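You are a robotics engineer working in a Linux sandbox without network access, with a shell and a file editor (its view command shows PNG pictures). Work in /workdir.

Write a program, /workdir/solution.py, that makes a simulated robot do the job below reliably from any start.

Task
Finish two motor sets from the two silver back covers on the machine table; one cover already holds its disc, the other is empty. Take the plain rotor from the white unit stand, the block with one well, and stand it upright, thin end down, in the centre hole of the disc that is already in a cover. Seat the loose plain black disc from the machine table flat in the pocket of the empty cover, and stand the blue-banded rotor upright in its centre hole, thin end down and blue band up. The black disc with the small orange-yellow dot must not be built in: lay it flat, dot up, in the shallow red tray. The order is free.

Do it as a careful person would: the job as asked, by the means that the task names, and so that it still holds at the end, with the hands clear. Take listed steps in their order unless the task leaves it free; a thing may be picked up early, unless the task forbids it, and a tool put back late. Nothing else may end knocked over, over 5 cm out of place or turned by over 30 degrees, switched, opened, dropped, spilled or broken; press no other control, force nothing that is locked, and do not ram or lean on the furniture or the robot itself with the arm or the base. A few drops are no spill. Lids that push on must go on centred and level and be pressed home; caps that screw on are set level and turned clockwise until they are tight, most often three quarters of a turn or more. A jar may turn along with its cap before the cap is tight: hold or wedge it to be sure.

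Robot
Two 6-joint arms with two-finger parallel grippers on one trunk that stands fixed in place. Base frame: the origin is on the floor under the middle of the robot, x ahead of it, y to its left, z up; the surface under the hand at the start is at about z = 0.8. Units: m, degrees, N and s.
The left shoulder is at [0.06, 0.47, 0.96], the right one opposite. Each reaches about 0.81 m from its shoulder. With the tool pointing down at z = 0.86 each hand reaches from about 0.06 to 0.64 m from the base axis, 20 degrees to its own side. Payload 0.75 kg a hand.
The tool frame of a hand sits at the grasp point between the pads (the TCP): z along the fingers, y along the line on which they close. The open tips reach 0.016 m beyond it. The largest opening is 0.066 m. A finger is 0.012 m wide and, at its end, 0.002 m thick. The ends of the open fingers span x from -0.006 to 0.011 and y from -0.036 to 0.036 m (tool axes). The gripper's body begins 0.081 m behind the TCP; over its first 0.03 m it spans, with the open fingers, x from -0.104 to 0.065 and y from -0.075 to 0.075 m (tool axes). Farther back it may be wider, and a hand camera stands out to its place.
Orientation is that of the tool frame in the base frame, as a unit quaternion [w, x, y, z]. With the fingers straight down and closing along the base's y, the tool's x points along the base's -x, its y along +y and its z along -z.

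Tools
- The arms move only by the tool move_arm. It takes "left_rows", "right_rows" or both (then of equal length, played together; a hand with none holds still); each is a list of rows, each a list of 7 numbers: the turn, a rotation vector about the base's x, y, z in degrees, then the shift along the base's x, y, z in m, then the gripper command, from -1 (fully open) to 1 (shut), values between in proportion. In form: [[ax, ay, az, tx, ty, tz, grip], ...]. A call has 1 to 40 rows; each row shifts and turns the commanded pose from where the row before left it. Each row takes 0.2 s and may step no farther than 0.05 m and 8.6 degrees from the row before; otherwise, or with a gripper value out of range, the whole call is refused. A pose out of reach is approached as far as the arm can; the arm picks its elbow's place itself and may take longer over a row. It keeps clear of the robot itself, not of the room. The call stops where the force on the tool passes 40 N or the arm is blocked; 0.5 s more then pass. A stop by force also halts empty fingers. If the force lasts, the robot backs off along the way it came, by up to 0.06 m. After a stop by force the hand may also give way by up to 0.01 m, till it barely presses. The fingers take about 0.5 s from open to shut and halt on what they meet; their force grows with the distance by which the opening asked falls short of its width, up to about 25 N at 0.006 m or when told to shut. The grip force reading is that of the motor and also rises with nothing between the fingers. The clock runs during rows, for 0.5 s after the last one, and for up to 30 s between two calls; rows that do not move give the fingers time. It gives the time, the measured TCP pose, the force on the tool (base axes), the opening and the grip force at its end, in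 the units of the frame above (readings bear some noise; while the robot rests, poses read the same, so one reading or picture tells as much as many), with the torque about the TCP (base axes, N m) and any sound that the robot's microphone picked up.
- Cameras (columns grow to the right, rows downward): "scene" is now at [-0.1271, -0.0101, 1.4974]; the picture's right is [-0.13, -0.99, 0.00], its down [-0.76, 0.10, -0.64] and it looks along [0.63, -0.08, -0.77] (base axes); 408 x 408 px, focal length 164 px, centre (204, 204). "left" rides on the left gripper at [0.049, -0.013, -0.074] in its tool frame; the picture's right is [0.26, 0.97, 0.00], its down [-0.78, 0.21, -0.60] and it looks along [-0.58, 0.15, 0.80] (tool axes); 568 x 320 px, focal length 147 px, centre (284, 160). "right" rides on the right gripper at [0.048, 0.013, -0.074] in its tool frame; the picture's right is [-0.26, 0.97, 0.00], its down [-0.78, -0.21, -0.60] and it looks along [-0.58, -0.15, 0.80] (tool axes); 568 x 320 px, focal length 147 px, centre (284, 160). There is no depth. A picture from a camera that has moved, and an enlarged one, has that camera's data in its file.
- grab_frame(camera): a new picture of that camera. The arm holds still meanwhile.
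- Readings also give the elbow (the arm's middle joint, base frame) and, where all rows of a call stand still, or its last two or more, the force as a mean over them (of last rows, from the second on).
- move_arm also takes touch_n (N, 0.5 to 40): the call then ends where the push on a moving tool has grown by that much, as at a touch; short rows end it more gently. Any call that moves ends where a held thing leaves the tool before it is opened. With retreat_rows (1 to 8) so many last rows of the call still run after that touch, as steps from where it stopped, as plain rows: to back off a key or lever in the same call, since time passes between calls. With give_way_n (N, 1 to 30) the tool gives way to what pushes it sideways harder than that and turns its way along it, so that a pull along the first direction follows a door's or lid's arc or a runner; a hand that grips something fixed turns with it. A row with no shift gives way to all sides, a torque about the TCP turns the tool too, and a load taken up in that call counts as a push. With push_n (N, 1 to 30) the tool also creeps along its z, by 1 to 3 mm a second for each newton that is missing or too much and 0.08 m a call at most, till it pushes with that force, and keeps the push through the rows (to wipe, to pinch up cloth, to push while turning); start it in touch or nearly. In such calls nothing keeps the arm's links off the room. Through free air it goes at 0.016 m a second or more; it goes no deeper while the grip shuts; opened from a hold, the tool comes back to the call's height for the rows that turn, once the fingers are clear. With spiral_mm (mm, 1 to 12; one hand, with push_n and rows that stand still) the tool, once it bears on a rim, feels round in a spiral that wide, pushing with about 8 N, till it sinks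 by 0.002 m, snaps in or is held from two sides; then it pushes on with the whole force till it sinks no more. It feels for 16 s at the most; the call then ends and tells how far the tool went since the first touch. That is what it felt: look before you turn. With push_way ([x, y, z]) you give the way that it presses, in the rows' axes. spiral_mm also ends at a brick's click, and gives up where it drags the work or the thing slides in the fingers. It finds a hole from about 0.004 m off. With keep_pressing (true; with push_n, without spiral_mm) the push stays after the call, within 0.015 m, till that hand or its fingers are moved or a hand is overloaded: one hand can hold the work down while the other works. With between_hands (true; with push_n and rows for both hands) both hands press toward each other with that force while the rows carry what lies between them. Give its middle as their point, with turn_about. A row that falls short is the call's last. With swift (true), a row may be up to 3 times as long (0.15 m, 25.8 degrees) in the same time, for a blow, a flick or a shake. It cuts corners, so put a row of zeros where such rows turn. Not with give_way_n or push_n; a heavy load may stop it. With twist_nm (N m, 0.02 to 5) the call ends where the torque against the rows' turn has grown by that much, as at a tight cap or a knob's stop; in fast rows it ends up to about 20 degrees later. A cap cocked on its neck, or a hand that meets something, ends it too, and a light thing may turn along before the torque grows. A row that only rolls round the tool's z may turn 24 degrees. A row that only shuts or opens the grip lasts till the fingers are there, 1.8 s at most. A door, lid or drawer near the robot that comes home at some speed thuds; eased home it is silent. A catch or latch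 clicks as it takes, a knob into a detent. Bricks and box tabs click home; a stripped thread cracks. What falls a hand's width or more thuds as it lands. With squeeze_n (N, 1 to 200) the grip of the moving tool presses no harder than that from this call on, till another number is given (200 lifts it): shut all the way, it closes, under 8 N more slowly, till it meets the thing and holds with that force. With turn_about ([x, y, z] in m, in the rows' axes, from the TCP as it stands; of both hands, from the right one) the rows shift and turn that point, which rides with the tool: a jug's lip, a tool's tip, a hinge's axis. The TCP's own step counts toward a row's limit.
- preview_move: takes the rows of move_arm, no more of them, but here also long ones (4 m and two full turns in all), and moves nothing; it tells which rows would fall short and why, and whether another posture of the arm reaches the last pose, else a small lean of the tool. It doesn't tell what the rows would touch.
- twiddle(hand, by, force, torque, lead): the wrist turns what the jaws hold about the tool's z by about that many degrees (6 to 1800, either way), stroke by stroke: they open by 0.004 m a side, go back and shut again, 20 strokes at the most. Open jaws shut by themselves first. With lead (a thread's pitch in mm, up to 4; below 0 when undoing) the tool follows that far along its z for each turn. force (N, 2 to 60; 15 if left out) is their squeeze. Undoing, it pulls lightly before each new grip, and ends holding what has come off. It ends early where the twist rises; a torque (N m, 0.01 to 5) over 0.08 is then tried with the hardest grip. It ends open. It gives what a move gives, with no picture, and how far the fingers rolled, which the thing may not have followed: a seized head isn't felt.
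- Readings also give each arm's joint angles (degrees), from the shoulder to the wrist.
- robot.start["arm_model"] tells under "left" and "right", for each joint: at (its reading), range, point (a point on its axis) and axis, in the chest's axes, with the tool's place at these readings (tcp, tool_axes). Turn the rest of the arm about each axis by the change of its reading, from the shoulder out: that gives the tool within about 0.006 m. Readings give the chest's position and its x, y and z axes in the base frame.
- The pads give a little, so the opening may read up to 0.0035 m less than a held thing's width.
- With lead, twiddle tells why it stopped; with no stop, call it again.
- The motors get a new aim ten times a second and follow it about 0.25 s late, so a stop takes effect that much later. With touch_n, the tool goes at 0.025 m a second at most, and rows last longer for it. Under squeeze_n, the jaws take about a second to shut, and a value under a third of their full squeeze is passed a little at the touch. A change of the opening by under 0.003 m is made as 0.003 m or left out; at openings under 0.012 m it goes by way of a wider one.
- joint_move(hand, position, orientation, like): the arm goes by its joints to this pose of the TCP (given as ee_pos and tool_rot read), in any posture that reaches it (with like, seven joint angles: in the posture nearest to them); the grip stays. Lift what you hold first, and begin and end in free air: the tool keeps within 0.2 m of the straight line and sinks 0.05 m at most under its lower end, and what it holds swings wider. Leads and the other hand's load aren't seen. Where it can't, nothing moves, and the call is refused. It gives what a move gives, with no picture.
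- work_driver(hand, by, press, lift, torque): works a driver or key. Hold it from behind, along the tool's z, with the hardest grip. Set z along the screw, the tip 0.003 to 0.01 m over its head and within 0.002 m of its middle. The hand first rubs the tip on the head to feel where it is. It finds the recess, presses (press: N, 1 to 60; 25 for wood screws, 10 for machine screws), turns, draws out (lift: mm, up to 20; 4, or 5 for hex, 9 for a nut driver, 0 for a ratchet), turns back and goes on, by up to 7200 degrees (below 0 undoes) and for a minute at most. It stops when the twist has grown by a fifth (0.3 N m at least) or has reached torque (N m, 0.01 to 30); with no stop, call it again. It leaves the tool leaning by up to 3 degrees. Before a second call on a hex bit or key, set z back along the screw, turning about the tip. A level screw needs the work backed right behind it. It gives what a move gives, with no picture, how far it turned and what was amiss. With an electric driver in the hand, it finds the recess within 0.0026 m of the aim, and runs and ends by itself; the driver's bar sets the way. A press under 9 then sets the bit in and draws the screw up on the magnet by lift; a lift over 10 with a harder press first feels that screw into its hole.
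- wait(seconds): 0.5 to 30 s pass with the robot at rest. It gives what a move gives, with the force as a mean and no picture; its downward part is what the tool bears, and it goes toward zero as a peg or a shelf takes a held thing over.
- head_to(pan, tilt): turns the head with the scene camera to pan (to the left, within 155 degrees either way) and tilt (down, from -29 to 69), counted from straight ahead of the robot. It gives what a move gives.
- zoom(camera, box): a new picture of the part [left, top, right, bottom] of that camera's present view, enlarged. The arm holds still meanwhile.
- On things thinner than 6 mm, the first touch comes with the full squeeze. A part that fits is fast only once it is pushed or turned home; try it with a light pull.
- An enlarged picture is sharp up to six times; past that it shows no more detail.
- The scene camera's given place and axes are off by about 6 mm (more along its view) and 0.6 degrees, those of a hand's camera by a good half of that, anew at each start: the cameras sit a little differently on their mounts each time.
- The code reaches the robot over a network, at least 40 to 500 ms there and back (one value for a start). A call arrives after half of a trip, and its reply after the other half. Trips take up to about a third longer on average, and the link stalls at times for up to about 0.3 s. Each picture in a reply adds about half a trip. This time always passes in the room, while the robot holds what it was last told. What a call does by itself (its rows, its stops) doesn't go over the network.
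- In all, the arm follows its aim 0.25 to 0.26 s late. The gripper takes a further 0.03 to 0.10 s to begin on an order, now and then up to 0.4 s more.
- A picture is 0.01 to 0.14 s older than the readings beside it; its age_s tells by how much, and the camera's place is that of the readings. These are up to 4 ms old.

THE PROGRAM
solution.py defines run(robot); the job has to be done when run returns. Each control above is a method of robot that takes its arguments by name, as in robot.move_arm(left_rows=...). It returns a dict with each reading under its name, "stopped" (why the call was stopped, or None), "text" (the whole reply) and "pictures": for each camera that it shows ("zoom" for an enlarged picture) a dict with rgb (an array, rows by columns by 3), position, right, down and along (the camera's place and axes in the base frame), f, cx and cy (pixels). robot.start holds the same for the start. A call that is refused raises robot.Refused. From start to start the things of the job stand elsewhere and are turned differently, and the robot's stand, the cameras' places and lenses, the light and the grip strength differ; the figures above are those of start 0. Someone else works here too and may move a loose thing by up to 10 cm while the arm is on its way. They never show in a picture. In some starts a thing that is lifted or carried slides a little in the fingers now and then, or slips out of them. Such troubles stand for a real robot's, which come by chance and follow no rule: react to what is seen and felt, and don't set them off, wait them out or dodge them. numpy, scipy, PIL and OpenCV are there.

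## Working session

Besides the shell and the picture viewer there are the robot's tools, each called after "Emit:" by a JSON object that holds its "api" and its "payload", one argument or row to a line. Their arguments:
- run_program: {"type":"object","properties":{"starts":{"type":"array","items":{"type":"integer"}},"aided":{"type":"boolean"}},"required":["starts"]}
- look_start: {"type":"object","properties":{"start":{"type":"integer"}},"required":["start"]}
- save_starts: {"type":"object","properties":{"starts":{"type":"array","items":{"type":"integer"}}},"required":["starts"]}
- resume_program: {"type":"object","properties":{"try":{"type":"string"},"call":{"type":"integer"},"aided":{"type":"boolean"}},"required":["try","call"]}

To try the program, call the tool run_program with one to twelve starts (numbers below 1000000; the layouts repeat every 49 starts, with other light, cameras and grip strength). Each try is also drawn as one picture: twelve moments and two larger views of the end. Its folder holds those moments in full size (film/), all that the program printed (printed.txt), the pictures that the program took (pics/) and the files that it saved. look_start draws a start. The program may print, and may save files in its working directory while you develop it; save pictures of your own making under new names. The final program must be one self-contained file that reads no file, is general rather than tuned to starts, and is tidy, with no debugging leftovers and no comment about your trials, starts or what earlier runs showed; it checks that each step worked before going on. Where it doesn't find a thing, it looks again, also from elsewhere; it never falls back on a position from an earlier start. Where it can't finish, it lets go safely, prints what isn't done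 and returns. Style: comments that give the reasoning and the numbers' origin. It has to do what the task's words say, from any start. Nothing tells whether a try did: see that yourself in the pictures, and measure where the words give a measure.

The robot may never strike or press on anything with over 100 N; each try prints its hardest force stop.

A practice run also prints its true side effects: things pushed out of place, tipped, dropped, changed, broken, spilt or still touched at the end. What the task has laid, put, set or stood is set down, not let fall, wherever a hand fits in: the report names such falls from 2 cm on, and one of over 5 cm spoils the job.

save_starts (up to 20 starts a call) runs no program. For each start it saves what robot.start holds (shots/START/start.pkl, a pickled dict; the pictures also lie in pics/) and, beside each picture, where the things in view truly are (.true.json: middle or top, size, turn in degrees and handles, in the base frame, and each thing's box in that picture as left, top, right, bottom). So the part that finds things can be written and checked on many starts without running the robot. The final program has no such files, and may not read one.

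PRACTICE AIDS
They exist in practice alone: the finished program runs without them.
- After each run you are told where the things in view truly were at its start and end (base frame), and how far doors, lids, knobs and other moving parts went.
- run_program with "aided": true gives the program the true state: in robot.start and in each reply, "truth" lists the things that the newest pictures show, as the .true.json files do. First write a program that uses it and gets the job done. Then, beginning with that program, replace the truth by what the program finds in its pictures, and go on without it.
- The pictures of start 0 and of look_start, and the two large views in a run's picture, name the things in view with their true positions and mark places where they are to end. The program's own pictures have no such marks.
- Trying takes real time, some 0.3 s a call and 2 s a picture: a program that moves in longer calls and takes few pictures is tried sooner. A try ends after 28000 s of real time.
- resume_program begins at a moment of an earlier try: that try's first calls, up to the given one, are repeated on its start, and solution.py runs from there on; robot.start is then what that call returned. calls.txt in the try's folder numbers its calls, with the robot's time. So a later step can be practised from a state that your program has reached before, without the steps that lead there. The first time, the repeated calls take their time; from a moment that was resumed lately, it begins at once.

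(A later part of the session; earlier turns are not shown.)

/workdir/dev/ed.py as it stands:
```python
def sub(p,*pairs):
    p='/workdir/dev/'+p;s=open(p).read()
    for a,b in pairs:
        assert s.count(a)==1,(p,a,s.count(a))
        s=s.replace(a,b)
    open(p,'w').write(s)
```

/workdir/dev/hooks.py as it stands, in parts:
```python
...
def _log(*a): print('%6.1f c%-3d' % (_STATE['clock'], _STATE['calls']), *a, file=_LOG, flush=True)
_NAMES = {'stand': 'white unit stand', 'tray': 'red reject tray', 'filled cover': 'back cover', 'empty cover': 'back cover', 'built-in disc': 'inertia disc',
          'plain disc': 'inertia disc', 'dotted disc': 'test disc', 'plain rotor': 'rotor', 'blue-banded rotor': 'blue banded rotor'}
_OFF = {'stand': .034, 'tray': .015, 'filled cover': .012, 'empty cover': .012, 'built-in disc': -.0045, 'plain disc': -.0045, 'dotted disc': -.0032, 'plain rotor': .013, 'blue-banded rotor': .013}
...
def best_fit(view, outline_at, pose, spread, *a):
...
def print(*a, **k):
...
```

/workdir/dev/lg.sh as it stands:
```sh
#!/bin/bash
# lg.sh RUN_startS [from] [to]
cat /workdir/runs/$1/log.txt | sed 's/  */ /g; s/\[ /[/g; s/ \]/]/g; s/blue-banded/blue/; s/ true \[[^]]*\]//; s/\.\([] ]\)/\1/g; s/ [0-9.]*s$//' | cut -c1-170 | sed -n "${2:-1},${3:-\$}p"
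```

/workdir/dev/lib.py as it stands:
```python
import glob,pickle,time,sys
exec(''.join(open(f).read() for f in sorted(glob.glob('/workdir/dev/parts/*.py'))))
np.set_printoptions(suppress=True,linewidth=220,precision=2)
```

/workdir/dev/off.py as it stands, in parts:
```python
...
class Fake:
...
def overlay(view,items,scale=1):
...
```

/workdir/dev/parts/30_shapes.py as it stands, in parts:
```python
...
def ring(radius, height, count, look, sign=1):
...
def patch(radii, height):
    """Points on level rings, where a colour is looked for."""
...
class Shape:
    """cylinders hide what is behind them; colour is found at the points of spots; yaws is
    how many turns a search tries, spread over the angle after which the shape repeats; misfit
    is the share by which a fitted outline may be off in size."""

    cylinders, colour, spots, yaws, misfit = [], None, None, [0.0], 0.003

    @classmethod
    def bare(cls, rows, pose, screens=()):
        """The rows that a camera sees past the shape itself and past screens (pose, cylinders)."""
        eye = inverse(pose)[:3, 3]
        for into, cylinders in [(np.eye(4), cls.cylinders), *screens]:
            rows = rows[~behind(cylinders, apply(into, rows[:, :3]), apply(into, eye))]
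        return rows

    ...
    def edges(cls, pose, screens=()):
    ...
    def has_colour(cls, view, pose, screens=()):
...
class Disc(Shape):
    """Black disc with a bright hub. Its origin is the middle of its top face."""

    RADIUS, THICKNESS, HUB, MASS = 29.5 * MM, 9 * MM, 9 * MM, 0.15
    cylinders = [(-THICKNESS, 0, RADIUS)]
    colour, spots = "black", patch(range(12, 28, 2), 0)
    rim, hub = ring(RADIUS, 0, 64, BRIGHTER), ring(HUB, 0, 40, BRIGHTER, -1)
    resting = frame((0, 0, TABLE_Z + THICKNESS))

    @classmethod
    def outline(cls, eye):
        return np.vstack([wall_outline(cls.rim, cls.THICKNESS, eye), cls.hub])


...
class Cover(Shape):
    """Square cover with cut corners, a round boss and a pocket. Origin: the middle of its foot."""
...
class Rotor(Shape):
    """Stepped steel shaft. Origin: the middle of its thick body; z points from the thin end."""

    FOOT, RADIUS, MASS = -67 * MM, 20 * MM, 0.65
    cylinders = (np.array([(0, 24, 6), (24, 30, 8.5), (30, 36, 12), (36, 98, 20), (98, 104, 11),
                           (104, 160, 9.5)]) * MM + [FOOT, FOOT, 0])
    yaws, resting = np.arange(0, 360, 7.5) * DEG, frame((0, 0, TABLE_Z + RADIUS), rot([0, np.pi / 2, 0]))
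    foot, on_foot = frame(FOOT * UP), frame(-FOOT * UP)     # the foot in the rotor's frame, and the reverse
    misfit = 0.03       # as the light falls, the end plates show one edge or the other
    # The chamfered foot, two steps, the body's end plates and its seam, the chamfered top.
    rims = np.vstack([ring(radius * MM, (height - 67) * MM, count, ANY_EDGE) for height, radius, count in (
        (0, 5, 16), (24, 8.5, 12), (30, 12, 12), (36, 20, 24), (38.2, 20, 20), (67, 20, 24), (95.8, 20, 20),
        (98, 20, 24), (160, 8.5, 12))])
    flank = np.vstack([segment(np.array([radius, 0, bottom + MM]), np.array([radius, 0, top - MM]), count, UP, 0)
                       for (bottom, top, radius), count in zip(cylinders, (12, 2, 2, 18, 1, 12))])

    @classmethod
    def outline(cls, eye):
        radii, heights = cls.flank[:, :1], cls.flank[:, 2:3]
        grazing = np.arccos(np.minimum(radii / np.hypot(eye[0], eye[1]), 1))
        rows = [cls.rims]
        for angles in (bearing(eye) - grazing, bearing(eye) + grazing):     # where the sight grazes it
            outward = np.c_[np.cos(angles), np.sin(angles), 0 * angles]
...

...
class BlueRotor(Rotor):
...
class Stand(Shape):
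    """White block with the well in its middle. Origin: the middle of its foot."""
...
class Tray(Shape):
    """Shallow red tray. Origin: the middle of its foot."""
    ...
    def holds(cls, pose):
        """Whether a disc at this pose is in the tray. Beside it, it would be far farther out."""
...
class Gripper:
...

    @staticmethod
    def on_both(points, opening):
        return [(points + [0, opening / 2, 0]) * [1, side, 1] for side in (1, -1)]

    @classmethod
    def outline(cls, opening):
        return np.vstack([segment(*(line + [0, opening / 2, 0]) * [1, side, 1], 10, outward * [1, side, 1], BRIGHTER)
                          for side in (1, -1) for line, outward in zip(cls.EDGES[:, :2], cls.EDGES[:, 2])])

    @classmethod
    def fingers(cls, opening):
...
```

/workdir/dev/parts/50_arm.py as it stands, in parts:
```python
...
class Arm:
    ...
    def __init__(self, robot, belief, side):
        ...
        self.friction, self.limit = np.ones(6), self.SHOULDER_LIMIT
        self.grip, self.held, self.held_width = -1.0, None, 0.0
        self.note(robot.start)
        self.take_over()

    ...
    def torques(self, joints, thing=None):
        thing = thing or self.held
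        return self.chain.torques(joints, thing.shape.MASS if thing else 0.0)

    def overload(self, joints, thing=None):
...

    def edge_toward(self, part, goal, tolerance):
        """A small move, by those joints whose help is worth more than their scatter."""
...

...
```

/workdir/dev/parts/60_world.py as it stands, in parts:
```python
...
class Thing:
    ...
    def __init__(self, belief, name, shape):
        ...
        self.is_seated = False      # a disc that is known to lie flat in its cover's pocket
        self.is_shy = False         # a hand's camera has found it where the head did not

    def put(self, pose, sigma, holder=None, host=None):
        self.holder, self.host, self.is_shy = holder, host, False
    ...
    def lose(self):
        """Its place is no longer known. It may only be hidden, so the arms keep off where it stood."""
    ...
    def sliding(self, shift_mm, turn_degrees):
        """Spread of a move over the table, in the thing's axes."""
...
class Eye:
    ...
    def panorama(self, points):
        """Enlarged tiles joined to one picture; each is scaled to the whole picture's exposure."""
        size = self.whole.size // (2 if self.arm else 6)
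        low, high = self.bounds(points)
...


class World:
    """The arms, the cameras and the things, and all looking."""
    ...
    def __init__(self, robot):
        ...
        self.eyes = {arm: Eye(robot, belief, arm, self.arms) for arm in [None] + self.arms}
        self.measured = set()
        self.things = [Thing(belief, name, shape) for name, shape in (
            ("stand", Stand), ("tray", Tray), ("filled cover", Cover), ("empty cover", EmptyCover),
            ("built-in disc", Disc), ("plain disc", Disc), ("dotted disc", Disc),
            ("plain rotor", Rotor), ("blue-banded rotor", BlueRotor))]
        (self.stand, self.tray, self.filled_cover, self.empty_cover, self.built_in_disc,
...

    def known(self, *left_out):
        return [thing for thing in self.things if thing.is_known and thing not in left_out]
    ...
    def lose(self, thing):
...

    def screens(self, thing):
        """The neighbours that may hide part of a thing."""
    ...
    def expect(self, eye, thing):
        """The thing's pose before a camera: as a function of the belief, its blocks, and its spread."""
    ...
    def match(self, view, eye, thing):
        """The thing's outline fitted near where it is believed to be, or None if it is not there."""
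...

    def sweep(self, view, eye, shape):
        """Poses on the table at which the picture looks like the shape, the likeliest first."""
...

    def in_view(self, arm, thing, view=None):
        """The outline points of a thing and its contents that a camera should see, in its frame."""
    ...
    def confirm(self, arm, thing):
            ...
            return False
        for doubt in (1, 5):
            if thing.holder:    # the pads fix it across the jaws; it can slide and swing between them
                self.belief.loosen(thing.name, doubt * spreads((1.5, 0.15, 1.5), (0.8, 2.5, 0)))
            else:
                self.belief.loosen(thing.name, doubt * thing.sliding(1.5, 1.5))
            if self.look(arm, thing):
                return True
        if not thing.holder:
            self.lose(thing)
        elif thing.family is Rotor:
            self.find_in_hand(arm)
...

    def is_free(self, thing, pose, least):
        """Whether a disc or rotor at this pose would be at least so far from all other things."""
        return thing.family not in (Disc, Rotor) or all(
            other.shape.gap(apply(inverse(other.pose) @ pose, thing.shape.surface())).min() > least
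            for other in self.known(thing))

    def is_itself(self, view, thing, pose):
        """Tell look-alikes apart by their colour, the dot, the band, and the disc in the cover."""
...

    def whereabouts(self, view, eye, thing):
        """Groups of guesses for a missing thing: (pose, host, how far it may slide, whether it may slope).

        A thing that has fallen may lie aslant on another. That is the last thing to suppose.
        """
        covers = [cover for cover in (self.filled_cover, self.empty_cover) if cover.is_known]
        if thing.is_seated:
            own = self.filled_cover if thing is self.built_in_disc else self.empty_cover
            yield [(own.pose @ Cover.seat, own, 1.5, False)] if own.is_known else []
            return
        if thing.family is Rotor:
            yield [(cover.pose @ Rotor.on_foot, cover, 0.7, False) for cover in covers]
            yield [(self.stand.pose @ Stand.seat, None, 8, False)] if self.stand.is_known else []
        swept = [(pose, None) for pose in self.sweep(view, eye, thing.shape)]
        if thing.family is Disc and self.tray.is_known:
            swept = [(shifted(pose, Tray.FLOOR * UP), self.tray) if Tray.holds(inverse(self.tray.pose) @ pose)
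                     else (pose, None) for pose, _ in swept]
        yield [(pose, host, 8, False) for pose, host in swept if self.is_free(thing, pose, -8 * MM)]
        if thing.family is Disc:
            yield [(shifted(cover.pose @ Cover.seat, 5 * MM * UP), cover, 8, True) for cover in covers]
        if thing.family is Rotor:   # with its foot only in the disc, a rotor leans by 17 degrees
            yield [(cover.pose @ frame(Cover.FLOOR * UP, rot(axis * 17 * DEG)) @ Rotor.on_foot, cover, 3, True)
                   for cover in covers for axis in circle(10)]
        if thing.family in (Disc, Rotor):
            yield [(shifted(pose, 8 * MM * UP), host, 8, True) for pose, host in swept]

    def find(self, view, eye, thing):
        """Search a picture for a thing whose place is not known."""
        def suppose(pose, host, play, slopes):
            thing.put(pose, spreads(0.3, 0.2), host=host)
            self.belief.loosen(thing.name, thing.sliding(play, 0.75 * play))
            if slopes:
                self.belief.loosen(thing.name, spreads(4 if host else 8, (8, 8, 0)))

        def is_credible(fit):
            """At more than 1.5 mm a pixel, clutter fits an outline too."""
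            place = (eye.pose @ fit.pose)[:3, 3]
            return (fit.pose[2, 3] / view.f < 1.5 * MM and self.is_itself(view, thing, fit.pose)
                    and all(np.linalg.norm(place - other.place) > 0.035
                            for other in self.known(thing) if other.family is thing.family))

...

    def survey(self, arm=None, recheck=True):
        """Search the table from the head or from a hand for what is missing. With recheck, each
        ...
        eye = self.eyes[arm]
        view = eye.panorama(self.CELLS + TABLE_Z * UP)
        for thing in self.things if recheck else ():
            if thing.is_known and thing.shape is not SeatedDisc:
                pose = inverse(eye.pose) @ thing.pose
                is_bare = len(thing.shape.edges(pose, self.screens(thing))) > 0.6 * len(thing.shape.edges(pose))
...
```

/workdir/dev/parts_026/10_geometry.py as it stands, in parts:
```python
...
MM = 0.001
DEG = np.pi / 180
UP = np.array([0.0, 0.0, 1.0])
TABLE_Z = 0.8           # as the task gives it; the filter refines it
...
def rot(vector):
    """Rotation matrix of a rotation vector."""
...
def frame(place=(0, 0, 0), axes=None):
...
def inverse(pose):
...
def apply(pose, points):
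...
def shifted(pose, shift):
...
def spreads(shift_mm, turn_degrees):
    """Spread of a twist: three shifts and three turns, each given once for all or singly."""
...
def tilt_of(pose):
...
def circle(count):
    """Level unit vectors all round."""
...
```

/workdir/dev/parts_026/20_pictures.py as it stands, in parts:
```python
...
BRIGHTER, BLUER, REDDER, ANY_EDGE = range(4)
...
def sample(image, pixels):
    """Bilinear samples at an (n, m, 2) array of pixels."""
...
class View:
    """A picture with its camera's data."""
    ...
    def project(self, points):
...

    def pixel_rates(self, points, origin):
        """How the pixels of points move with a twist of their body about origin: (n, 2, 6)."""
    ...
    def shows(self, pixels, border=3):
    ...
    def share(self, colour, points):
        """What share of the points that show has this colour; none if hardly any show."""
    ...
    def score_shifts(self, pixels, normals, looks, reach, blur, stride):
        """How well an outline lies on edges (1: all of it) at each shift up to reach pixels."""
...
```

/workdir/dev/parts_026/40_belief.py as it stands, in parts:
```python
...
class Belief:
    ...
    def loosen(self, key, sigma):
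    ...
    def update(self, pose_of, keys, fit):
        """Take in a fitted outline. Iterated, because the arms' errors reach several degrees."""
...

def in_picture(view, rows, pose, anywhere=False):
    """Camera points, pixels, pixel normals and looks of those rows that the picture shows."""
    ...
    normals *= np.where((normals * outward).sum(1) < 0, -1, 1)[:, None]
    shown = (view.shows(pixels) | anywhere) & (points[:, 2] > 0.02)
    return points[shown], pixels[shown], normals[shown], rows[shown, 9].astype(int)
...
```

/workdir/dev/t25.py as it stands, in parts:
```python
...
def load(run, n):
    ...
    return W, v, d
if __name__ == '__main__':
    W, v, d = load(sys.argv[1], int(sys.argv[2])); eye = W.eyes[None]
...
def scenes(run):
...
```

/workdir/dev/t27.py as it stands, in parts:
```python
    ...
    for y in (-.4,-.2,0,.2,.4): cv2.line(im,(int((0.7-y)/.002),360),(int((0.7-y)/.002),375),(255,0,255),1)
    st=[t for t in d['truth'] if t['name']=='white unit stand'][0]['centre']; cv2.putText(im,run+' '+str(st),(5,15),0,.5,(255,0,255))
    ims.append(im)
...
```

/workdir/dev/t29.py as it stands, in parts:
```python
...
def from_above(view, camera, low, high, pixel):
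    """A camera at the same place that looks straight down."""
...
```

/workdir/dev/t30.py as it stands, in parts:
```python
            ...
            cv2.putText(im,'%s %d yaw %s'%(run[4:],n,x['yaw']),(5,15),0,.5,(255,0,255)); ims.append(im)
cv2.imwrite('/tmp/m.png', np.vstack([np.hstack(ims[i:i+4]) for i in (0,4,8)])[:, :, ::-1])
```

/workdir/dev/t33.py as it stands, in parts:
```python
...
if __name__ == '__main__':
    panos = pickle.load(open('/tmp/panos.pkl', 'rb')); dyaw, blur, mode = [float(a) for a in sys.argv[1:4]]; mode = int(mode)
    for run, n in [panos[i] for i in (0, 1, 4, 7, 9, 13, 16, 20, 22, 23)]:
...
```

```bash
cd /workdir/dev; ./lg.sh 029_start4 | grep -n "find plain\|SEARCH\|PRINT" | cut -c1-160 | head -40; ./lg.sh 028_start20 | grep -n "find plain\|SEARCH\|PRINT" | cut -c1-160 | head -30; ./lg.sh 029_start2 | grep -A14 "TAKE dotted" | tail -3;  ./lg.sh 029_start2 | grep "find dotted"
```

```text
10: 11.3 c13 find plain disc Disc err [-24.2 6.2 0.5] tilt 0.1/0
12: 11.3 c13 find plain rotor Rotor err [-20.9 2.2 -0] tilt 0.3/0
104: 159.7 c86 PRINT the left arm stopped: stopped in row 9 (left hand): the held thing left the tool; the commanded pose is now the measured one
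108: 161.6 c87 PRINT the plain rotor is not in the fingers, which read 0 mm
120: 167.9 c98 find plain rotor MISSING
158: 242.8 c130 find plain rotor MISSING
194: 300.8 c158 find plain rotor MISSING
205: 300.8 c167 find plain rotor MISSING
207: 300.8 c167 SEARCH
211: 337.2 c173 find plain rotor MISSING
218: 362.5 c181 find plain rotor Rotor err [436.8 -7.9 807.1] tilt 76.8/90
226: 394.2 c186 PRINT the left camera does not show the plain rotor where it should be
237: 403.5 c196 find plain rotor MISSING
294: 484.9 c236 PRINT the right arm stopped: stopped in row 24 (right hand): the held thing left the tool; the commanded pose is now the measured one
295: 484.9 c236 PRINT the dotted disc is not in the fingers, which read 0 mm
306: 494.0 c247 find plain rotor MISSING
359: 588.5 c287 PRINT the left arm stopped: stopped in row 7 (left hand): the held thing left the tool; the commanded pose is now the measured one
360: 588.5 c287 PRINT the blue rotor is not in the fingers, which read 0 mm
370: 596.7 c298 find plain rotor MISSING
413: 666.4 c327 SEARCH
421: 670.5 c334 find plain rotor Rotor err [211.8 -351.2 803.2] tilt 75.4/90
434: 693.1 c345 PRINT no hand can take the plain rotor
445: 693.1 c354 PRINT no hand can take the plain rotor
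456: 693.1 c363 PRINT no hand can take the plain rotor
467: 693.1 c372 PRINT no hand can take the plain rotor
478: 693.1 c381 PRINT no hand can take the plain rotor
489: 693.1 c390 PRINT no hand can take the plain rotor
500: 693.1 c399 PRINT no hand can take the plain rotor
511: 693.1 c408 PRINT Not done: the plain rotor is not seen in place in the built-in disc.
10: 11.7 c13 find plain disc Disc err [3.6 -3.7 0.5] tilt 0.0/0
12: 11.7 c13 find plain rotor Rotor err [4.6 -3.9 -0.1] tilt 0.1/0
37: 56.2 c30 PRINT the plain rotor has slid in the fingers, which read 18 mm
42: 78.8 c34 PRINT the left arm stopped: stopped in row 9 (left hand): the held thing left the tool; the commanded pose is now the measured one
43: 78.8 c34 PRINT the plain rotor is not in the fingers, which read 0 mm
56: 86.3 c46 find plain rotor MISSING
58: 86.3 c46 SEARCH
63: 108.8 c53 find plain rotor Rotor err [73.3 -172 66.8] tilt 29.8/91
71: 135.3 c58 PRINT the left camera does not show the plain rotor where it should be
82: 144.6 c68 find plain rotor MISSING
102: 180.0 c82 PRINT the right hand cannot set the plain disc down there
105: 180.0 c83 PRINT the right hand cannot set the plain disc down there
108: 180.0 c84 PRINT the right hand cannot set the plain disc down there
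111: 180.0 c85 PRINT the right hand cannot set the plain disc down there
114: 180.0 c86 PRINT the right hand cannot set the plain disc down there
134: 206.5 c103 find plain rotor MISSING
188: 303.4 c146 PRINT the right arm stopped: stopped in row 5 (right hand): the force on the tool passed its limit at 40 N (the readings are from after the stop
192: 305.0 c148 PRINT the right arm stopped: stopped in row 4 (right hand): the force on the tool passed its limit at 40 N (the readings are from after the stop
196: 306.7 c150 PRINT the right arm stopped: stopped in row 4 (right hand): the force on the tool passed its limit at 40 N (the readings are from after the stop
200: 308.2 c152 PRINT the right arm stopped: stopped in row 3 (right hand): the force on the tool passed its limit at 40 N (the readings are from after the stop
224: 323.7 c169 PRINT the right arm does not reach
225: 323.7 c169 PRINT the right arm does not reach
226: 323.7 c169 PRINT the right arm does not reach
227: 323.7 c169 PRINT the right arm does not reach
228: 323.7 c169 PRINT the right arm does not reach
229: 323.7 c169 PRINT the right arm does not reach
230: 323.7 c169 PRINT the right arm does not reach
231: 323.7 c169 PRINT the right arm does not reach
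232: 323.7 c169 PRINT the right arm does not reach
233: 323.7 c169 PRINT the right arm does not reach
 661.2 c448 v084 right dotted disc ok f188 sup 0.99 n 96 sur 0.4 err [1 5.6 -0.3] tilt 0.0/0
 663.6 c449 edge miss [0.7 0.6 2.9 0.2 -0.1] F [-2 -3 -2]
 665.2 c450 edge miss [-0.1 -0 0.7 -0.9 -0.9] F [8 9 -3]
 10.4 c11 find dotted disc Disc err [2.5 -3.5 -0.2] tilt 0.0/0
 686.0 c464 find dotted disc Disc err [79.8 6 -68.2] tilt 0.0/0
```

```bash
cd /workdir/dev; cp -r parts parts_029; cat > e1.py <<'EOF'
from ed import sub
sub('parts/20_pictures.py',
('''    def pixel_rates(self, points, origin):''', '''    def from_above(self, camera, low, high, pixel):
        """What a camera at the same place would show of the table between two corners if it
        looked straight down. There a thing keeps its size wherever it lies."""
        centre = np.array([camera[0, 3] - low[0], high[1] - camera[1, 3]]) / pixel
        xs, ys = np.meshgrid(np.arange(low[0] + pixel / 2, high[0], pixel), np.arange(high[1] - pixel / 2, low[1], -pixel))
        pixels = self.project(apply(inverse(camera), np.stack([xs, ys, 0 * xs + TABLE_Z], -1)))
        view = View(dict(rgb=sample(self.rgb, pixels), f=(camera[2, 3] - TABLE_Z) / pixel, cx=centre[0], cy=centre[1],
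                         position=camera[:3, 3], right=[1, 0, 0], down=[0, -1, 0], along=-UP))
        view.level = self.level
        return view

    def pixel_rates(self, points, origin):'''))
sub('parts/30_shapes.py',
('''    how many turns a search tries, spread over the angle after which the shape repeats; misfit
    is the share by which a fitted outline may be off in size."""

    cylinders, colour, spots, yaws, misfit = [], None, None, [0.0], 0.003
''', '''    the turns that a search tries, up to the angle after which the shape repeats; misfit is the
    share by which a fitted outline may be off in size; with a support of sure, a search ends."""

    cylinders, colour, spots, yaws, misfit, sure = [], None, None, [0.0], 0.003, 0.65
'''),
('''    colour, spots = "black", patch(range(12, 28, 2), 0)
''', '''    colour, spots, sure = "black", patch(range(12, 28, 2), 0), 0.8
'''),
('np.arange(0, 360, 7.5) * DEG', 'np.arange(0, 360, 5) * DEG'),
('''    # The chamfered foot, two steps, the body's end plates and its seam, the chamfered top.
    rims = np.vstack([ring(radius * MM, (height - 67) * MM, count, ANY_EDGE) for height, radius, count in (
        (0, 5, 16), (24, 8.5, 12), (30, 12, 12), (36, 20, 24), (38.2, 20, 20), (67, 20, 24), (95.8, 20, 20),
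        (98, 20, 24), (160, 8.5, 12))])
''', '''    # The chamfered foot, two steps, the body's ends and the chamfered top; the seams in the body.
    rims, seams = (np.vstack([ring(radius * MM, (height - 67) * MM, count, ANY_EDGE) for height, radius, count in rings])
                   for rings in ([(0, 5, 16), (24, 8.5, 12), (30, 12, 12), (36, 20, 24), (98, 20, 24), (160, 8.5, 12)],
                                 [(38.2, 20, 20), (67, 20, 24), (95.8, 20, 20)]))
'''),
('''        rows = [cls.rims]
''', '''        rows = [cls.rims, cls.seams] if np.linalg.norm(eye) < 0.25 else [cls.rims]      # too fine from afar
'''))
sub('parts/40_belief.py',
('def in_picture(view, rows, pose, anywhere=False):', 'def in_picture(view, rows, pose):'),
('(view.shows(pixels) | anywhere) & ', 'view.shows(pixels) & '))
sub('parts/50_arm.py',
('''        self.grip, self.held, self.held_width = -1.0, None, 0.0
''', '''        self.grip, self.held, self.held_width = -1.0, None, 0.0
        self.borne = 1.0        # the share of the held thing's weight that the arm takes
'''),
('''        return self.chain.torques(joints, thing.shape.MASS if thing else 0.0)
''', '''        return self.chain.torques(joints, self.borne * thing.shape.MASS if thing else 0.0)
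'''),
('''    def edge_toward(self''', '''    def drag(self, shift):
        """Slide the held thing over the table, which bears most of its weight."""
        self.borne = 0.3
        try:
            self.shift(shift, step=5 * MM, learn=False)
        finally:
            self.borne = 1.0

    def edge_toward(self'''))
s = open('parts/60_world.py').read()
a, b = s.index('    def sweep('), s.index('    def in_view(')
s = s[:a] + '''    def sweep(self, view, eye, thing):
        """Poses on the table at which the picture looks like a thing, the likeliest first."""
        shape, peaks, poses = thing.shape, [], []
        above = view.from_above(eye.pose, self.CELLS.min(0) - 0.18, self.CELLS.max(0) + 0.18, 0.85 * MM)
        for cell, yaw in itertools.product(self.CELLS, shape.yaws):
            pose = inverse(above.read_pose) @ frame(cell, rot(yaw * UP)) @ shape.resting
            outline = in_picture(above, shape.edges(pose)[::2], pose)[1:]
            if len(outline[0]) > 12:
                per_metre = above.f / pose[2, 3]
                scores, shifts = above.score_shifts(*outline, 0.062 * per_metre, 2.0, 3)
                is_peak = (scores > 0.25) & (scores == cv2.dilate(scores, np.ones((15, 15))))
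                peaks += [(score, pose, shift / per_metre) for score, shift in zip(scores[is_peak], shifts[is_peak])]
        twins = [other for other in self.known(thing) if other.family is thing.family]
        for _, pose, shift in sorted(peaks, key=lambda peak: -peak[0])[:3000]:
            pose = above.read_pose @ shifted(pose, np.r_[shift, 0])
            if (len(poses) < 12 and all(np.linalg.norm((pose - other) @ [0, 0, 0.03, 1]) > 0.02 for other in poses)
                    and shape.has_colour(view, inverse(eye.pose) @ pose) and self.is_free(thing, pose, -8 * MM, twins)):
                poses.append(pose)
        return poses

    def find_front(self, view):
        """The table's near edge: where the head's picture grows brighter all across."""
        xs, ys = np.meshgrid(np.arange(0.15, 0.42, 2 * MM), np.arange(-0.3, 0.3, 0.01), indexing="ij")
        points = apply(inverse(self.eyes[None].pose), np.stack([xs, ys, 0 * xs + TABLE_Z], -1))
        brightness = np.log(sample(view.rgb, view.project(points)).mean(2) + 5)
        steps = np.median(brightness[10:] - brightness[:-10], axis=1)
        self.front = xs[5:-5, 0][steps > 0.8 * steps.max()].mean()

''' + s[b:]
a, b = s.index('    def whereabouts('), s.index('    def survey(')
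s = s[:a] + '''    def whereabouts(self, view, eye, thing):
        """Groups of guesses for a missing thing: (pose, host, how far it may slide, whether it may slope).

        A thing that has fallen may lie on another, and aslant. That is the last thing to suppose.
        """
        def raised(pose, height):
            """Nearer to the camera, on the same line of sight."""
            sight = (eye.pose - pose)[:3, 3]
            return shifted(pose, sight * height / sight[2])

        covers = [cover for cover in (self.filled_cover, self.empty_cover) if cover.is_known]
        stands = [self.stand] if self.stand.is_known else []
        if thing.is_seated:
            own = self.filled_cover if thing is self.built_in_disc else self.empty_cover
            yield [(own.pose @ Cover.seat, own, 1.5, False)] if own.is_known else []
            return
        if thing.family is Rotor:
            yield [(cover.pose @ Rotor.on_foot, cover, 0.7, False) for cover in covers]
            yield [(stand.pose @ Stand.seat, None, 8, False) for stand in stands]
        swept = [(pose, None) for pose in self.sweep(view, eye, thing)]
        if thing.family is Disc and self.tray.is_known:
            swept = [(raised(pose, Tray.FLOOR), self.tray) if Tray.holds(inverse(self.tray.pose) @ pose)
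                     else (pose, None) for pose, _ in swept]
        yield [(pose, host, 8, False) for pose, host in swept if self.is_free(thing, pose, -8 * MM)]
        if thing.family not in (Disc, Rotor):
            return
        yield [(raised(pose, Stand.TOP), None, 8, False) for (pose, _), stand in itertools.product(swept, stands)
               if np.hypot(*(raised(pose, Stand.TOP) - stand.pose)[:2, 3]) < 1.3 * Stand.HALF]
        if thing.family is Disc:
            yield [(shifted(cover.pose @ Cover.seat, 5 * MM * UP), cover, 8, True) for cover in covers]
        else:       # with its foot only in the disc, a rotor leans by 17 degrees
            yield [(cover.pose @ frame(Cover.FLOOR * UP, rot(axis * 17 * DEG)) @ Rotor.on_foot, cover, 3, True)
                   for cover in covers for axis in circle(10)]
        yield [(raised(pose, height * MM), host, 8, True) for pose, host in swept for height in (8, 24, 40)]

    def find(self, view, eye, thing):
        """Search a picture for a thing whose place is not known."""
        def suppose(pose, host, play, slopes):
            thing.put(pose, spreads(0.3, 0.2), host=host)
            self.belief.loosen(thing.name, thing.sliding(play, 0.75 * play))
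            if slopes:
                self.belief.loosen(thing.name, spreads(4 if host else 8, (8, 8, 0)))

        def credit(fit, slopes):
            """The support, less what chance adds to an outline that may slope, and less for each
            time that the place has proved wrong. In a coarse or cut view clutter fits too."""
            place = (eye.pose @ fit.pose)[:3, 3]
            rows = thing.shape.edges(fit.pose, self.screens(thing))
            if (fit.pose[2, 3] / view.f > 1.4 * MM or len(in_picture(view, rows, fit.pose)[0]) < 0.8 * len(rows)
                    or not self.is_itself(view, thing, fit.pose)
                    or any(np.linalg.norm(place - other.place) < 0.035 and other.family is thing.family
                           and not (slopes and other.is_seated) for other in self.known(thing))):
                return 0.0
            return fit.support - 0.1 * slopes - 0.05 * sum(np.linalg.norm(place - other) < 0.04 for other in thing.wrong)

        found, most = [], 0.0
        for group in self.whereabouts(view, eye, thing):
            for guess in group:
                suppose(*guess)
                fit = self.match(view, eye, thing)
                if fit and (worth := credit(fit, guess[3])) > 0.5:
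                    away = 0 if thing.last_pose is None else np.linalg.norm((guess[0] - thing.last_pose)[:3, 3])
                    found.append((worth - 0.01 * fit.surprise ** 2 - away, guess, fit))
                    most = max(most, worth)
            thing.base = thing.host = None
            if most > thing.shape.sure:
                break
        if found:
            _, (*guess, slopes), fit = max(found, key=lambda entry: entry[0])
            suppose(*guess, slopes)
            if not thing.in_cover:      # the guess is from this same picture, so it is no knowledge
                self.belief.loosen(thing.name, thing.sliding(100, 30))
            self.belief.update(*self.expect(eye, thing)[:2], fit)
            if slopes:      # one view does not settle that
                self.belief.loosen(thing.name, spreads(4, (5, 5, 0)))
            thing.is_shy = eye.arm is not None

''' + s[b:]
open('parts/60_world.py', 'w').write(s)
sub('parts/60_world.py',
('''        self.is_shy = False         # a hand's camera has found it where the head did not
''', '''        self.is_shy = False         # a hand's camera has found it where the head did not
        self.wrong = []             # places where it was believed to be and could not be had
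'''),
('size = self.whole.size // (2 if self.arm else 6)', 'size = self.whole.size // (4 if self.arm else 6)'),
('''        self.measured = set()
''', '''        self.measured, self.front = set(), None
'''),
('''    def screens(self, thing):''', '''    def doubt(self, thing):
        """Give up a thing's place, and trust that place less in later searches."""
        thing.wrong.append(thing.place)
        self.lose(thing)

    def screens(self, thing):'''),
('''        if not thing.holder:
            self.lose(thing)
        elif''', '''        if not thing.holder:
            self.doubt(thing)
        elif'''),
('''        for doubt in (1, 5):''', '''        for width in (1, 5):'''),
('doubt * spreads((1.5, 0.15', 'width * spreads((1.5, 0.15'),
('doubt * thing.sliding(1.5', 'width * thing.sliding(1.5'),
('''    def is_free(self, thing, pose, least):
        """Whether a disc or rotor at this pose would be at least so far from all other things."""''',
'''    def is_free(self, thing, pose, least, others=None):
        """Whether a disc or rotor at this pose would be at least so far from the other things."""'''),
('''            for other in self.known(thing))

    def is_itself''', '''            for other in (self.known(thing) if others is None else others))

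    def is_itself'''),
('''        view = eye.panorama(self.CELLS + TABLE_Z * UP)
''', '''        view = eye.panorama(self.CELLS + TABLE_Z * UP)
        if self.front is None:
            self.find_front(view)
'''))
EOF
python e1.py; cat > t34.py <<'EOF'
from t25 import *
import os
runs = sorted(os.path.basename(r) for r in glob.glob('../runs/02[4-9]_start*'))
for run in runs:
    S = scenes(run)
    if not S: continue
    W, v, d = load(run, S[0]); W.find_front(v); st = [t for t in d['truth'] if t['name'] == 'white unit stand'][0]['centre']
    W.find(v, W.eyes[None], W.stand)
    print(run, 'front %.3f  stand-front %.3f (seen %.3f)' % (W.front, st[0] - W.front, W.stand.place[0] - W.front))
EOF
OMP_NUM_THREADS=1 python t34.py
```

```text
024_start10 front 0.262  stand-front 0.215 (seen 0.210)
024_start7 front 0.305  stand-front 0.222 (seen 0.219)
024_start8 front 0.166  stand-front 0.311 (seen 0.333)
024_start9 front 0.162  stand-front 0.315 (seen 0.314)
025_start11 front 0.327  stand-front 0.200 (seen 0.219)
025_start12 front 0.270  stand-front 0.207 (seen 0.208)
025_start13 front 0.266  stand-front 0.211 (seen 0.211)
025_start14 front 0.168  stand-front 0.309 (seen 0.318)
025_start15 front 0.246  stand-front 0.231 (seen 0.224)
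025_start8 front 0.166  stand-front 0.311 (seen 0.333)
026_start16 front 0.256  stand-front 0.221 (seen 0.212)
026_start17 front 0.264  stand-front 0.213 (seen 0.221)
026_start18 front 0.260  stand-front 0.267 (seen 0.287)
026_start19 front 0.258  stand-front 0.219 (seen 0.212)
026_start20 front 0.166  stand-front 0.311 (seen 0.317)
026_start21 front 0.269  stand-front 0.208 (seen 0.213)
026_start22 front 0.302  stand-front 0.225 (seen 0.213)
026_start23 front 0.168  stand-front 0.309 (seen 0.301)
028_start20 front 0.166  stand-front 0.311 (seen 0.317)
028_start22 front 0.302  stand-front 0.227 (seen 0.215)
028_start5 front 0.316  stand-front 0.211 (seen 0.213)
029_start1 front 0.268  stand-front 0.209 (seen 0.211)
029_start2 front 0.318  stand-front 0.209 (seen 0.213)
029_start3 front 0.264  stand-front 0.213 (seen 0.219)
029_start4 front 0.250  stand-front 0.227 (seen 0.212)
```

```bash
cd /workdir/dev; cat > e2.py <<'EOF'
from ed import sub
s = open('parts/60_world.py').read()
a, b = s.index('    def find_front('), s.index('    def in_view(')
s = s[:a] + s[b:]
open('parts/60_world.py', 'w').write(s)
sub('parts/60_world.py',
('''        if self.front is None:
            self.find_front(view)
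''', ''),
('''        self.measured, self.front = set(), None
''', '''        self.measured, self.front = set(), self.find_front(self.eyes[None].whole)
'''),
('''    def known(self, *left_out):''', '''    @staticmethod
    def find_front(view):
        """The x of the table's near edge: where the head's picture grows brighter all across."""
        xs, ys = np.meshgrid(np.arange(0.17, 0.4, 2 * MM), np.arange(-0.25, 0.25, 0.01), indexing="ij")
        points = apply(inverse(view.read_pose), np.stack([xs, ys, 0 * xs + TABLE_Z], -1))
        brightness = sample(view.rgb, view.project(points)).mean(2)
        steps = np.median(brightness[10:] - brightness[:-10], axis=1)
        return xs[5:-5, 0][steps > 0.8 * steps.max()].mean()

    def known(self, *left_out):'''))
EOF
python e2.py; cat > t34.py <<'EOF'
from t25 import *
import json
out=[]
for s in range(40):
    st = pickle.load(open(f'../shots/{s}/start.pkl','rb')); W = World(Fake(st))
    T = json.load(open(glob.glob(f'../shots/{s}/**/*scene*.true.json', recursive=True)[0])); T = T if isinstance(T, list) else T['things']
    c = [t for t in T if t['name'] == 'white unit stand'][0]['centre']
    out.append('%d:%.0f' % (s, (c[0] - W.front) * 1e3))
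print(' '.join(out))
EOF
OMP_NUM_THREADS=1 python t34.py
```

```text
Traceback (most recent call last):
  File "/workdir/dev/t34.py", line 7, in <module>
    c = [t for t in T if t['name'] == 'white unit stand'][0]['centre']
        ~~~~~~~~~~~~~~~~~~~~~~~~~~~~~~~~~~~~~~~~~~~~~~~~~^^^
IndexError: list index out of range
```

```bash
cd /workdir/dev; sed -i "s/c = \[t for t in T if t\['name'\] == 'white unit stand'\]\[0\]\['centre'\]/c = ([t['centre'] for t in T if t['name'] == 'white unit stand'] + [[np.nan]])[0]/; s/out.append('%d:%.0f' % (s, /out.append('%d:%.0f:%.0f' % (s, W.front * 1e3, /" t34.py; OMP_NUM_THREADS=1 python t34.py
```

```text
0:265:212 1:269:208 2:318:209 3:263:214 4:252:225 5:319:208 6:261:216 7:304:223 8:281:196 9:267:210 10:260:217 11:327:200 12:271:206 13:266:211 14:265:nan 15:258:219 16:257:220 17:262:215 18:330:197 19:260:217 20:275:202 21:269:208 22:303:nan 23:261:216 24:266:nan 25:264:213 26:264:213 27:263:214 28:325:202 29:270:207 30:254:223 31:266:211 32:256:221 33:265:212 34:276:201 35:324:203 36:256:221 37:276:201 38:263:nan 39:267:210
```

```bash
cd /workdir/dev; cat > t35.py <<'EOF'
from t25 import *
NAMES = {'stand': 'white unit stand', 'tray': 'red reject tray', 'filled cover': 'back cover', 'empty cover': 'back cover', 'built-in disc': 'inertia disc',
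          'plain disc': 'inertia disc', 'dotted disc': 'test disc', 'plain rotor': 'rotor', 'blue-banded rotor': 'blue banded rotor'}
OFF = {'stand': .034, 'tray': .015, 'filled cover': .012, 'empty cover': .012, 'built-in disc': -.0045, 'plain disc': -.0045, 'dotted disc': -.0032, 'plain rotor': .013, 'blue-banded rotor': .013}
def check(run, n):
    W, v, d = load(run, n); eye = W.eyes[None]; out = []
    for th in W.things:
        t = time.process_time(); W.find(v, eye, th); t = time.process_time() - t
        T = [np.array(x['centre']) for x in d['truth'] if x['name'] == NAMES[th.name]]
        if not th.is_known: out.append('%s:MISS(%.0fs)' % (th.name, t)); continue
        e = min((apply(th.pose, OFF[th.name] * UP) - c for c in T), key=np.linalg.norm) * 1e3
        if th.family is Rotor or np.linalg.norm(e) > 25 or abs(e[2]) > 3:
            f = W.match(v, eye, th); out.append('%s:%s t%.0f s%.2f(%.0fs)' % (th.name, e.round().astype(int), tilt_of(th.pose) / DEG, f.support if f else 0, t))
    print(run, n, ' | '.join(out), flush=True)
if __name__ == '__main__':
    panos = pickle.load(open('/tmp/panos.pkl', 'rb')); k = int(sys.argv[1])
    for run, n in [panos[i] for i in (0, 1, 4, 7, 9, 13, 16, 20, 22, 23, 2, 5, 6, 14, 17)][k::2] + [('029_start2', 93), ('026_start17', scenes('026_start17')[0])][k:k + 1]: check(run, n)
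EOF
export OMP_NUM_THREADS=1 OPENBLAS_NUM_THREADS=1; (python t35.py 0 > /tmp/a.txt 2>&1 &  python t35.py 1 > /tmp/b.txt 2>&1; wait); cat /tmp/a.txt /tmp/b.txt
```

```text
Traceback (most recent call last):
  File "/workdir/dev/t35.py", line 17, in <module>
    for run, n in [panos[i] for i in (0, 1, 4, 7, 9, 13, 16, 20, 22, 23, 2, 5, 6, 14, 17)][k::2] + [('029_start2', 93), ('026_start17', scenes('026_start17')[0])][k:k + 1]: check(run, n)
                                                                                                                                                                             ~~~~~^^^^^^^^
  File "/workdir/dev/t35.py", line 11, in check
    e = min((apply(th.pose, OFF[th.name] * UP) - c for c in T), key=np.linalg.norm) * 1e3
        ~~~^^^^^^^^^^^^^^^^^^^^^^^^^^^^^^^^^^^^^^^^^^^^^^^^^^^^^^^^^^^^^^^^^^^^^^^^
ValueError: min() iterable argument is empty
Traceback (most recent call last):
  File "/workdir/dev/t35.py", line 17, in <module>
    for run, n in [panos[i] for i in (0, 1, 4, 7, 9, 13, 16, 20, 22, 23, 2, 5, 6, 14, 17)][k::2] + [('029_start2', 93), ('026_start17', scenes('026_start17')[0])][k:k + 1]: check(run, n)
                                                                                                                                                                             ~~~~~^^^^^^^^
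  File "/workdir/dev/t35.py", line 11, in check
    e = min((apply(th.pose, OFF[th.name] * UP) - c for c in T), key=np.linalg.norm) * 1e3
        ~~~^^^^^^^^^^^^^^^^^^^^^^^^^^^^^^^^^^^^^^^^^^^^^^^^^^^^^^^^^^^^^^^^^^^^^^^^
ValueError: min() iterable argument is empty
```

```bash
cd /workdir/dev; python -c "
from t25 import *
d=pickle.load(open('../runs/028_start20/v011.pkl','rb')); print([t['name'] for t in d['truth']])"; sed -i "s/for c in T), key=np.linalg.norm)/for c in T), key=np.linalg.norm, default=np.zeros(3))/" t35.py
export OMP_NUM_THREADS=1 OPENBLAS_NUM_THREADS=1; (python t35.py 0 > /tmp/a.txt 2>&1 &  python t35.py 1 > /tmp/b.txt 2>&1; wait); cat /tmp/a.txt /tmp/b.txt
```

```text
['arbor press ram', 'arbor press lever', 'top drawer', 'green rack', 'white unit stand', 'back cover', 'red emergency stop', 'press power switch', 'rotor', 'inertia disc', 'blue banded rotor', 'test disc', 'bench scale tare button', 'bench scale', 'gauge measure button', 'index button', 'back button', 'inertia disc', 'gauge probe', 'back cover']
028_start20 11 plain rotor:MISS(23s) | blue-banded rotor:[ 3 -3  0] t90 s0.72(7s)
029_start1 54 plain rotor:[4 1 0] t90 s0.67(7s) | blue-banded rotor:[4 2 0] t90 s0.65(6s)
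029_start2 26 plain rotor:[ 5 -1  0] t90 s0.79(7s) | blue-banded rotor:[ 2 -1  0] t90 s0.74(6s)
029_start3 72 plain rotor:[ 1 15  0] t90 s0.74(8s) | blue-banded rotor:[ 8 18  0] t90 s0.72(6s)
029_start4 51 plain rotor:[ 10  59 842] t74 s0.64(21s) | blue-banded rotor:[-11  -3   0] t90 s0.69(6s)
029_start1 23 plain rotor:[4 1 0] t90 s0.74(8s) | blue-banded rotor:[4 1 0] t90 s0.69(7s)
029_start1 85 plain rotor:[3 1 0] t90 s0.77(9s) | blue-banded rotor:[4 2 0] t90 s0.63(16s)
029_start3 84 plain rotor:[ 2 15  0] t90 s0.74(9s) | blue-banded rotor:[ 9 16  0] t90 s0.71(7s)
029_start2 93 empty cover:MISS(1s) | plain disc:[-3  0  5] t3 s1.00(1s) | plain rotor:[ 261 -620  -60] t90 s0.54(18s) | blue-banded rotor:[ 1 -1  0] t90 s0.79(6s)
029_start1 8 plain rotor:[4 1 0] t90 s0.68(7s) | blue-banded rotor:[3 1 0] t90 s0.72(6s)
029_start1 102 plain rotor:[3 0 0] t90 s0.77(7s) | blue-banded rotor:[4 0 0] t90 s0.67(6s)
029_start3 20 plain rotor:[ 6 12  0] t90 s0.74(7s) | blue-banded rotor:[ 9 17  0] t90 s0.58(15s)
029_start4 23 plain rotor:[-11  -5   0] t90 s0.69(8s) | blue-banded rotor:[-14  -2   0] t90 s0.66(6s)
029_start4 65 plain rotor:[216 -11 800] t90 s0.51(23s) | blue-banded rotor:MISS(12s)
029_start1 69 plain rotor:[4 1 0] t90 s0.68(8s) | blue-banded rotor:[4 2 0] t90 s0.62(15s)
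029_start3 45 plain rotor:[ 6 13  0] t90 s0.71(9s) | blue-banded rotor:[ 9 17  0] t90 s0.75(7s)
026_start17 28 built-in disc:MISS(0s) | plain rotor:[5 3 0] t0 s0.67(0s) | blue-banded rotor:[8 6 0] t90 s0.72(7s)
```

```bash
cd /workdir/dev; cat > t36.py <<'EOF'
from t35 import *
ims = []
for run, n in [a.split(':') for a in sys.argv[1:]]:
    W, v, d = load(run, int(n)); eye = W.eyes[None]
    for th in W.things[:-2]: W.find(v, eye, th)
    th = W.plain_rotor; L = []
    _match = W.match
    def m(view, eye, thing):
        pose_of, _, spread = W.expect(eye, thing); sc = W.screens(thing)
        f = best_fit(view, lambda pose: thing.shape.edges(pose, sc), pose_of(), spread, thing.shape.misfit)
        if f: L.append((f.support, f.surprise, f.pose, sc))
        return f if f and f.support > .5 and f.surprise < 5.5 else None
    W.match = m; W.find(v, eye, th); L.sort(key=lambda e: -e[0]); row = []
    for s, su, P, sc in L[:4]:
        print(run, n, 's %.2f sur %.1f' % (s, su), (eye.pose @ P)[:3, 3], 'tilt %.0f' % (tilt_of(eye.pose @ P) / DEG), 'blue', v.share('blue', apply(P, BlueRotor.bare(BlueRotor.spots, P))))
        im = overlay(v, [(in_picture(v, Rotor.edges(P, sc), P)[1], (255, 0, 255))], 2); u, w = (2 * v.project(P[:3, 3])).astype(int)
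        row.append(np.pad(im, ((200, 200), (200, 200), (0, 0)))[w + 20:w + 380, u:u + 400])
    ims.append(np.hstack(row))
cv2.imwrite('/tmp/m.png', np.vstack(ims)[:, :, ::-1])
EOF
OMP_NUM_THREADS=1 python t36.py 028_start20:11 029_start4:51 029_start4:65
```

```text
028_start20 11 s 0.72 sur 1.7 [ 0.45 -0.26  0.82] tilt 89 blue 0.8823529411764706
028_start20 11 s 0.71 sur 0.7 [ 0.45 -0.26  0.82] tilt 90 blue 0.9393939393939394
028_start20 11 s 0.71 sur 3.5 [ 0.45 -0.26  0.82] tilt 90 blue 0.8823529411764706
028_start20 11 s 0.65 sur 4.2 [ 0.44 -0.25  0.83] tilt 97 blue 0.9166666666666666
029_start4 51 s 0.69 sur 5.3 [0.32 0.18 0.82] tilt 89 blue 0.9411764705882353
029_start4 51 s 0.69 sur 1.2 [0.32 0.18 0.82] tilt 90 blue 0.9411764705882353
029_start4 51 s 0.69 sur 3.6 [0.33 0.18 0.82] tilt 90 blue 0.9411764705882353
029_start4 51 s 0.66 sur 1.8 [0.33 0.18 0.81] tilt 90 blue 0.9411764705882353
029_start4 65 s 0.81 sur 1.7 [0.4  0.41 0.82] tilt 90 blue 0.8529411764705882
029_start4 65 s 0.79 sur 3.9 [0.4  0.41 0.82] tilt 89 blue 0.8235294117647058
029_start4 65 s 0.79 sur 3.7 [0.41 0.41 0.81] tilt 90 blue 0.8529411764705882
029_start4 65 s 0.78 sur 3.5 [0.4  0.41 0.82] tilt 90 blue 0.8235294117647058
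```

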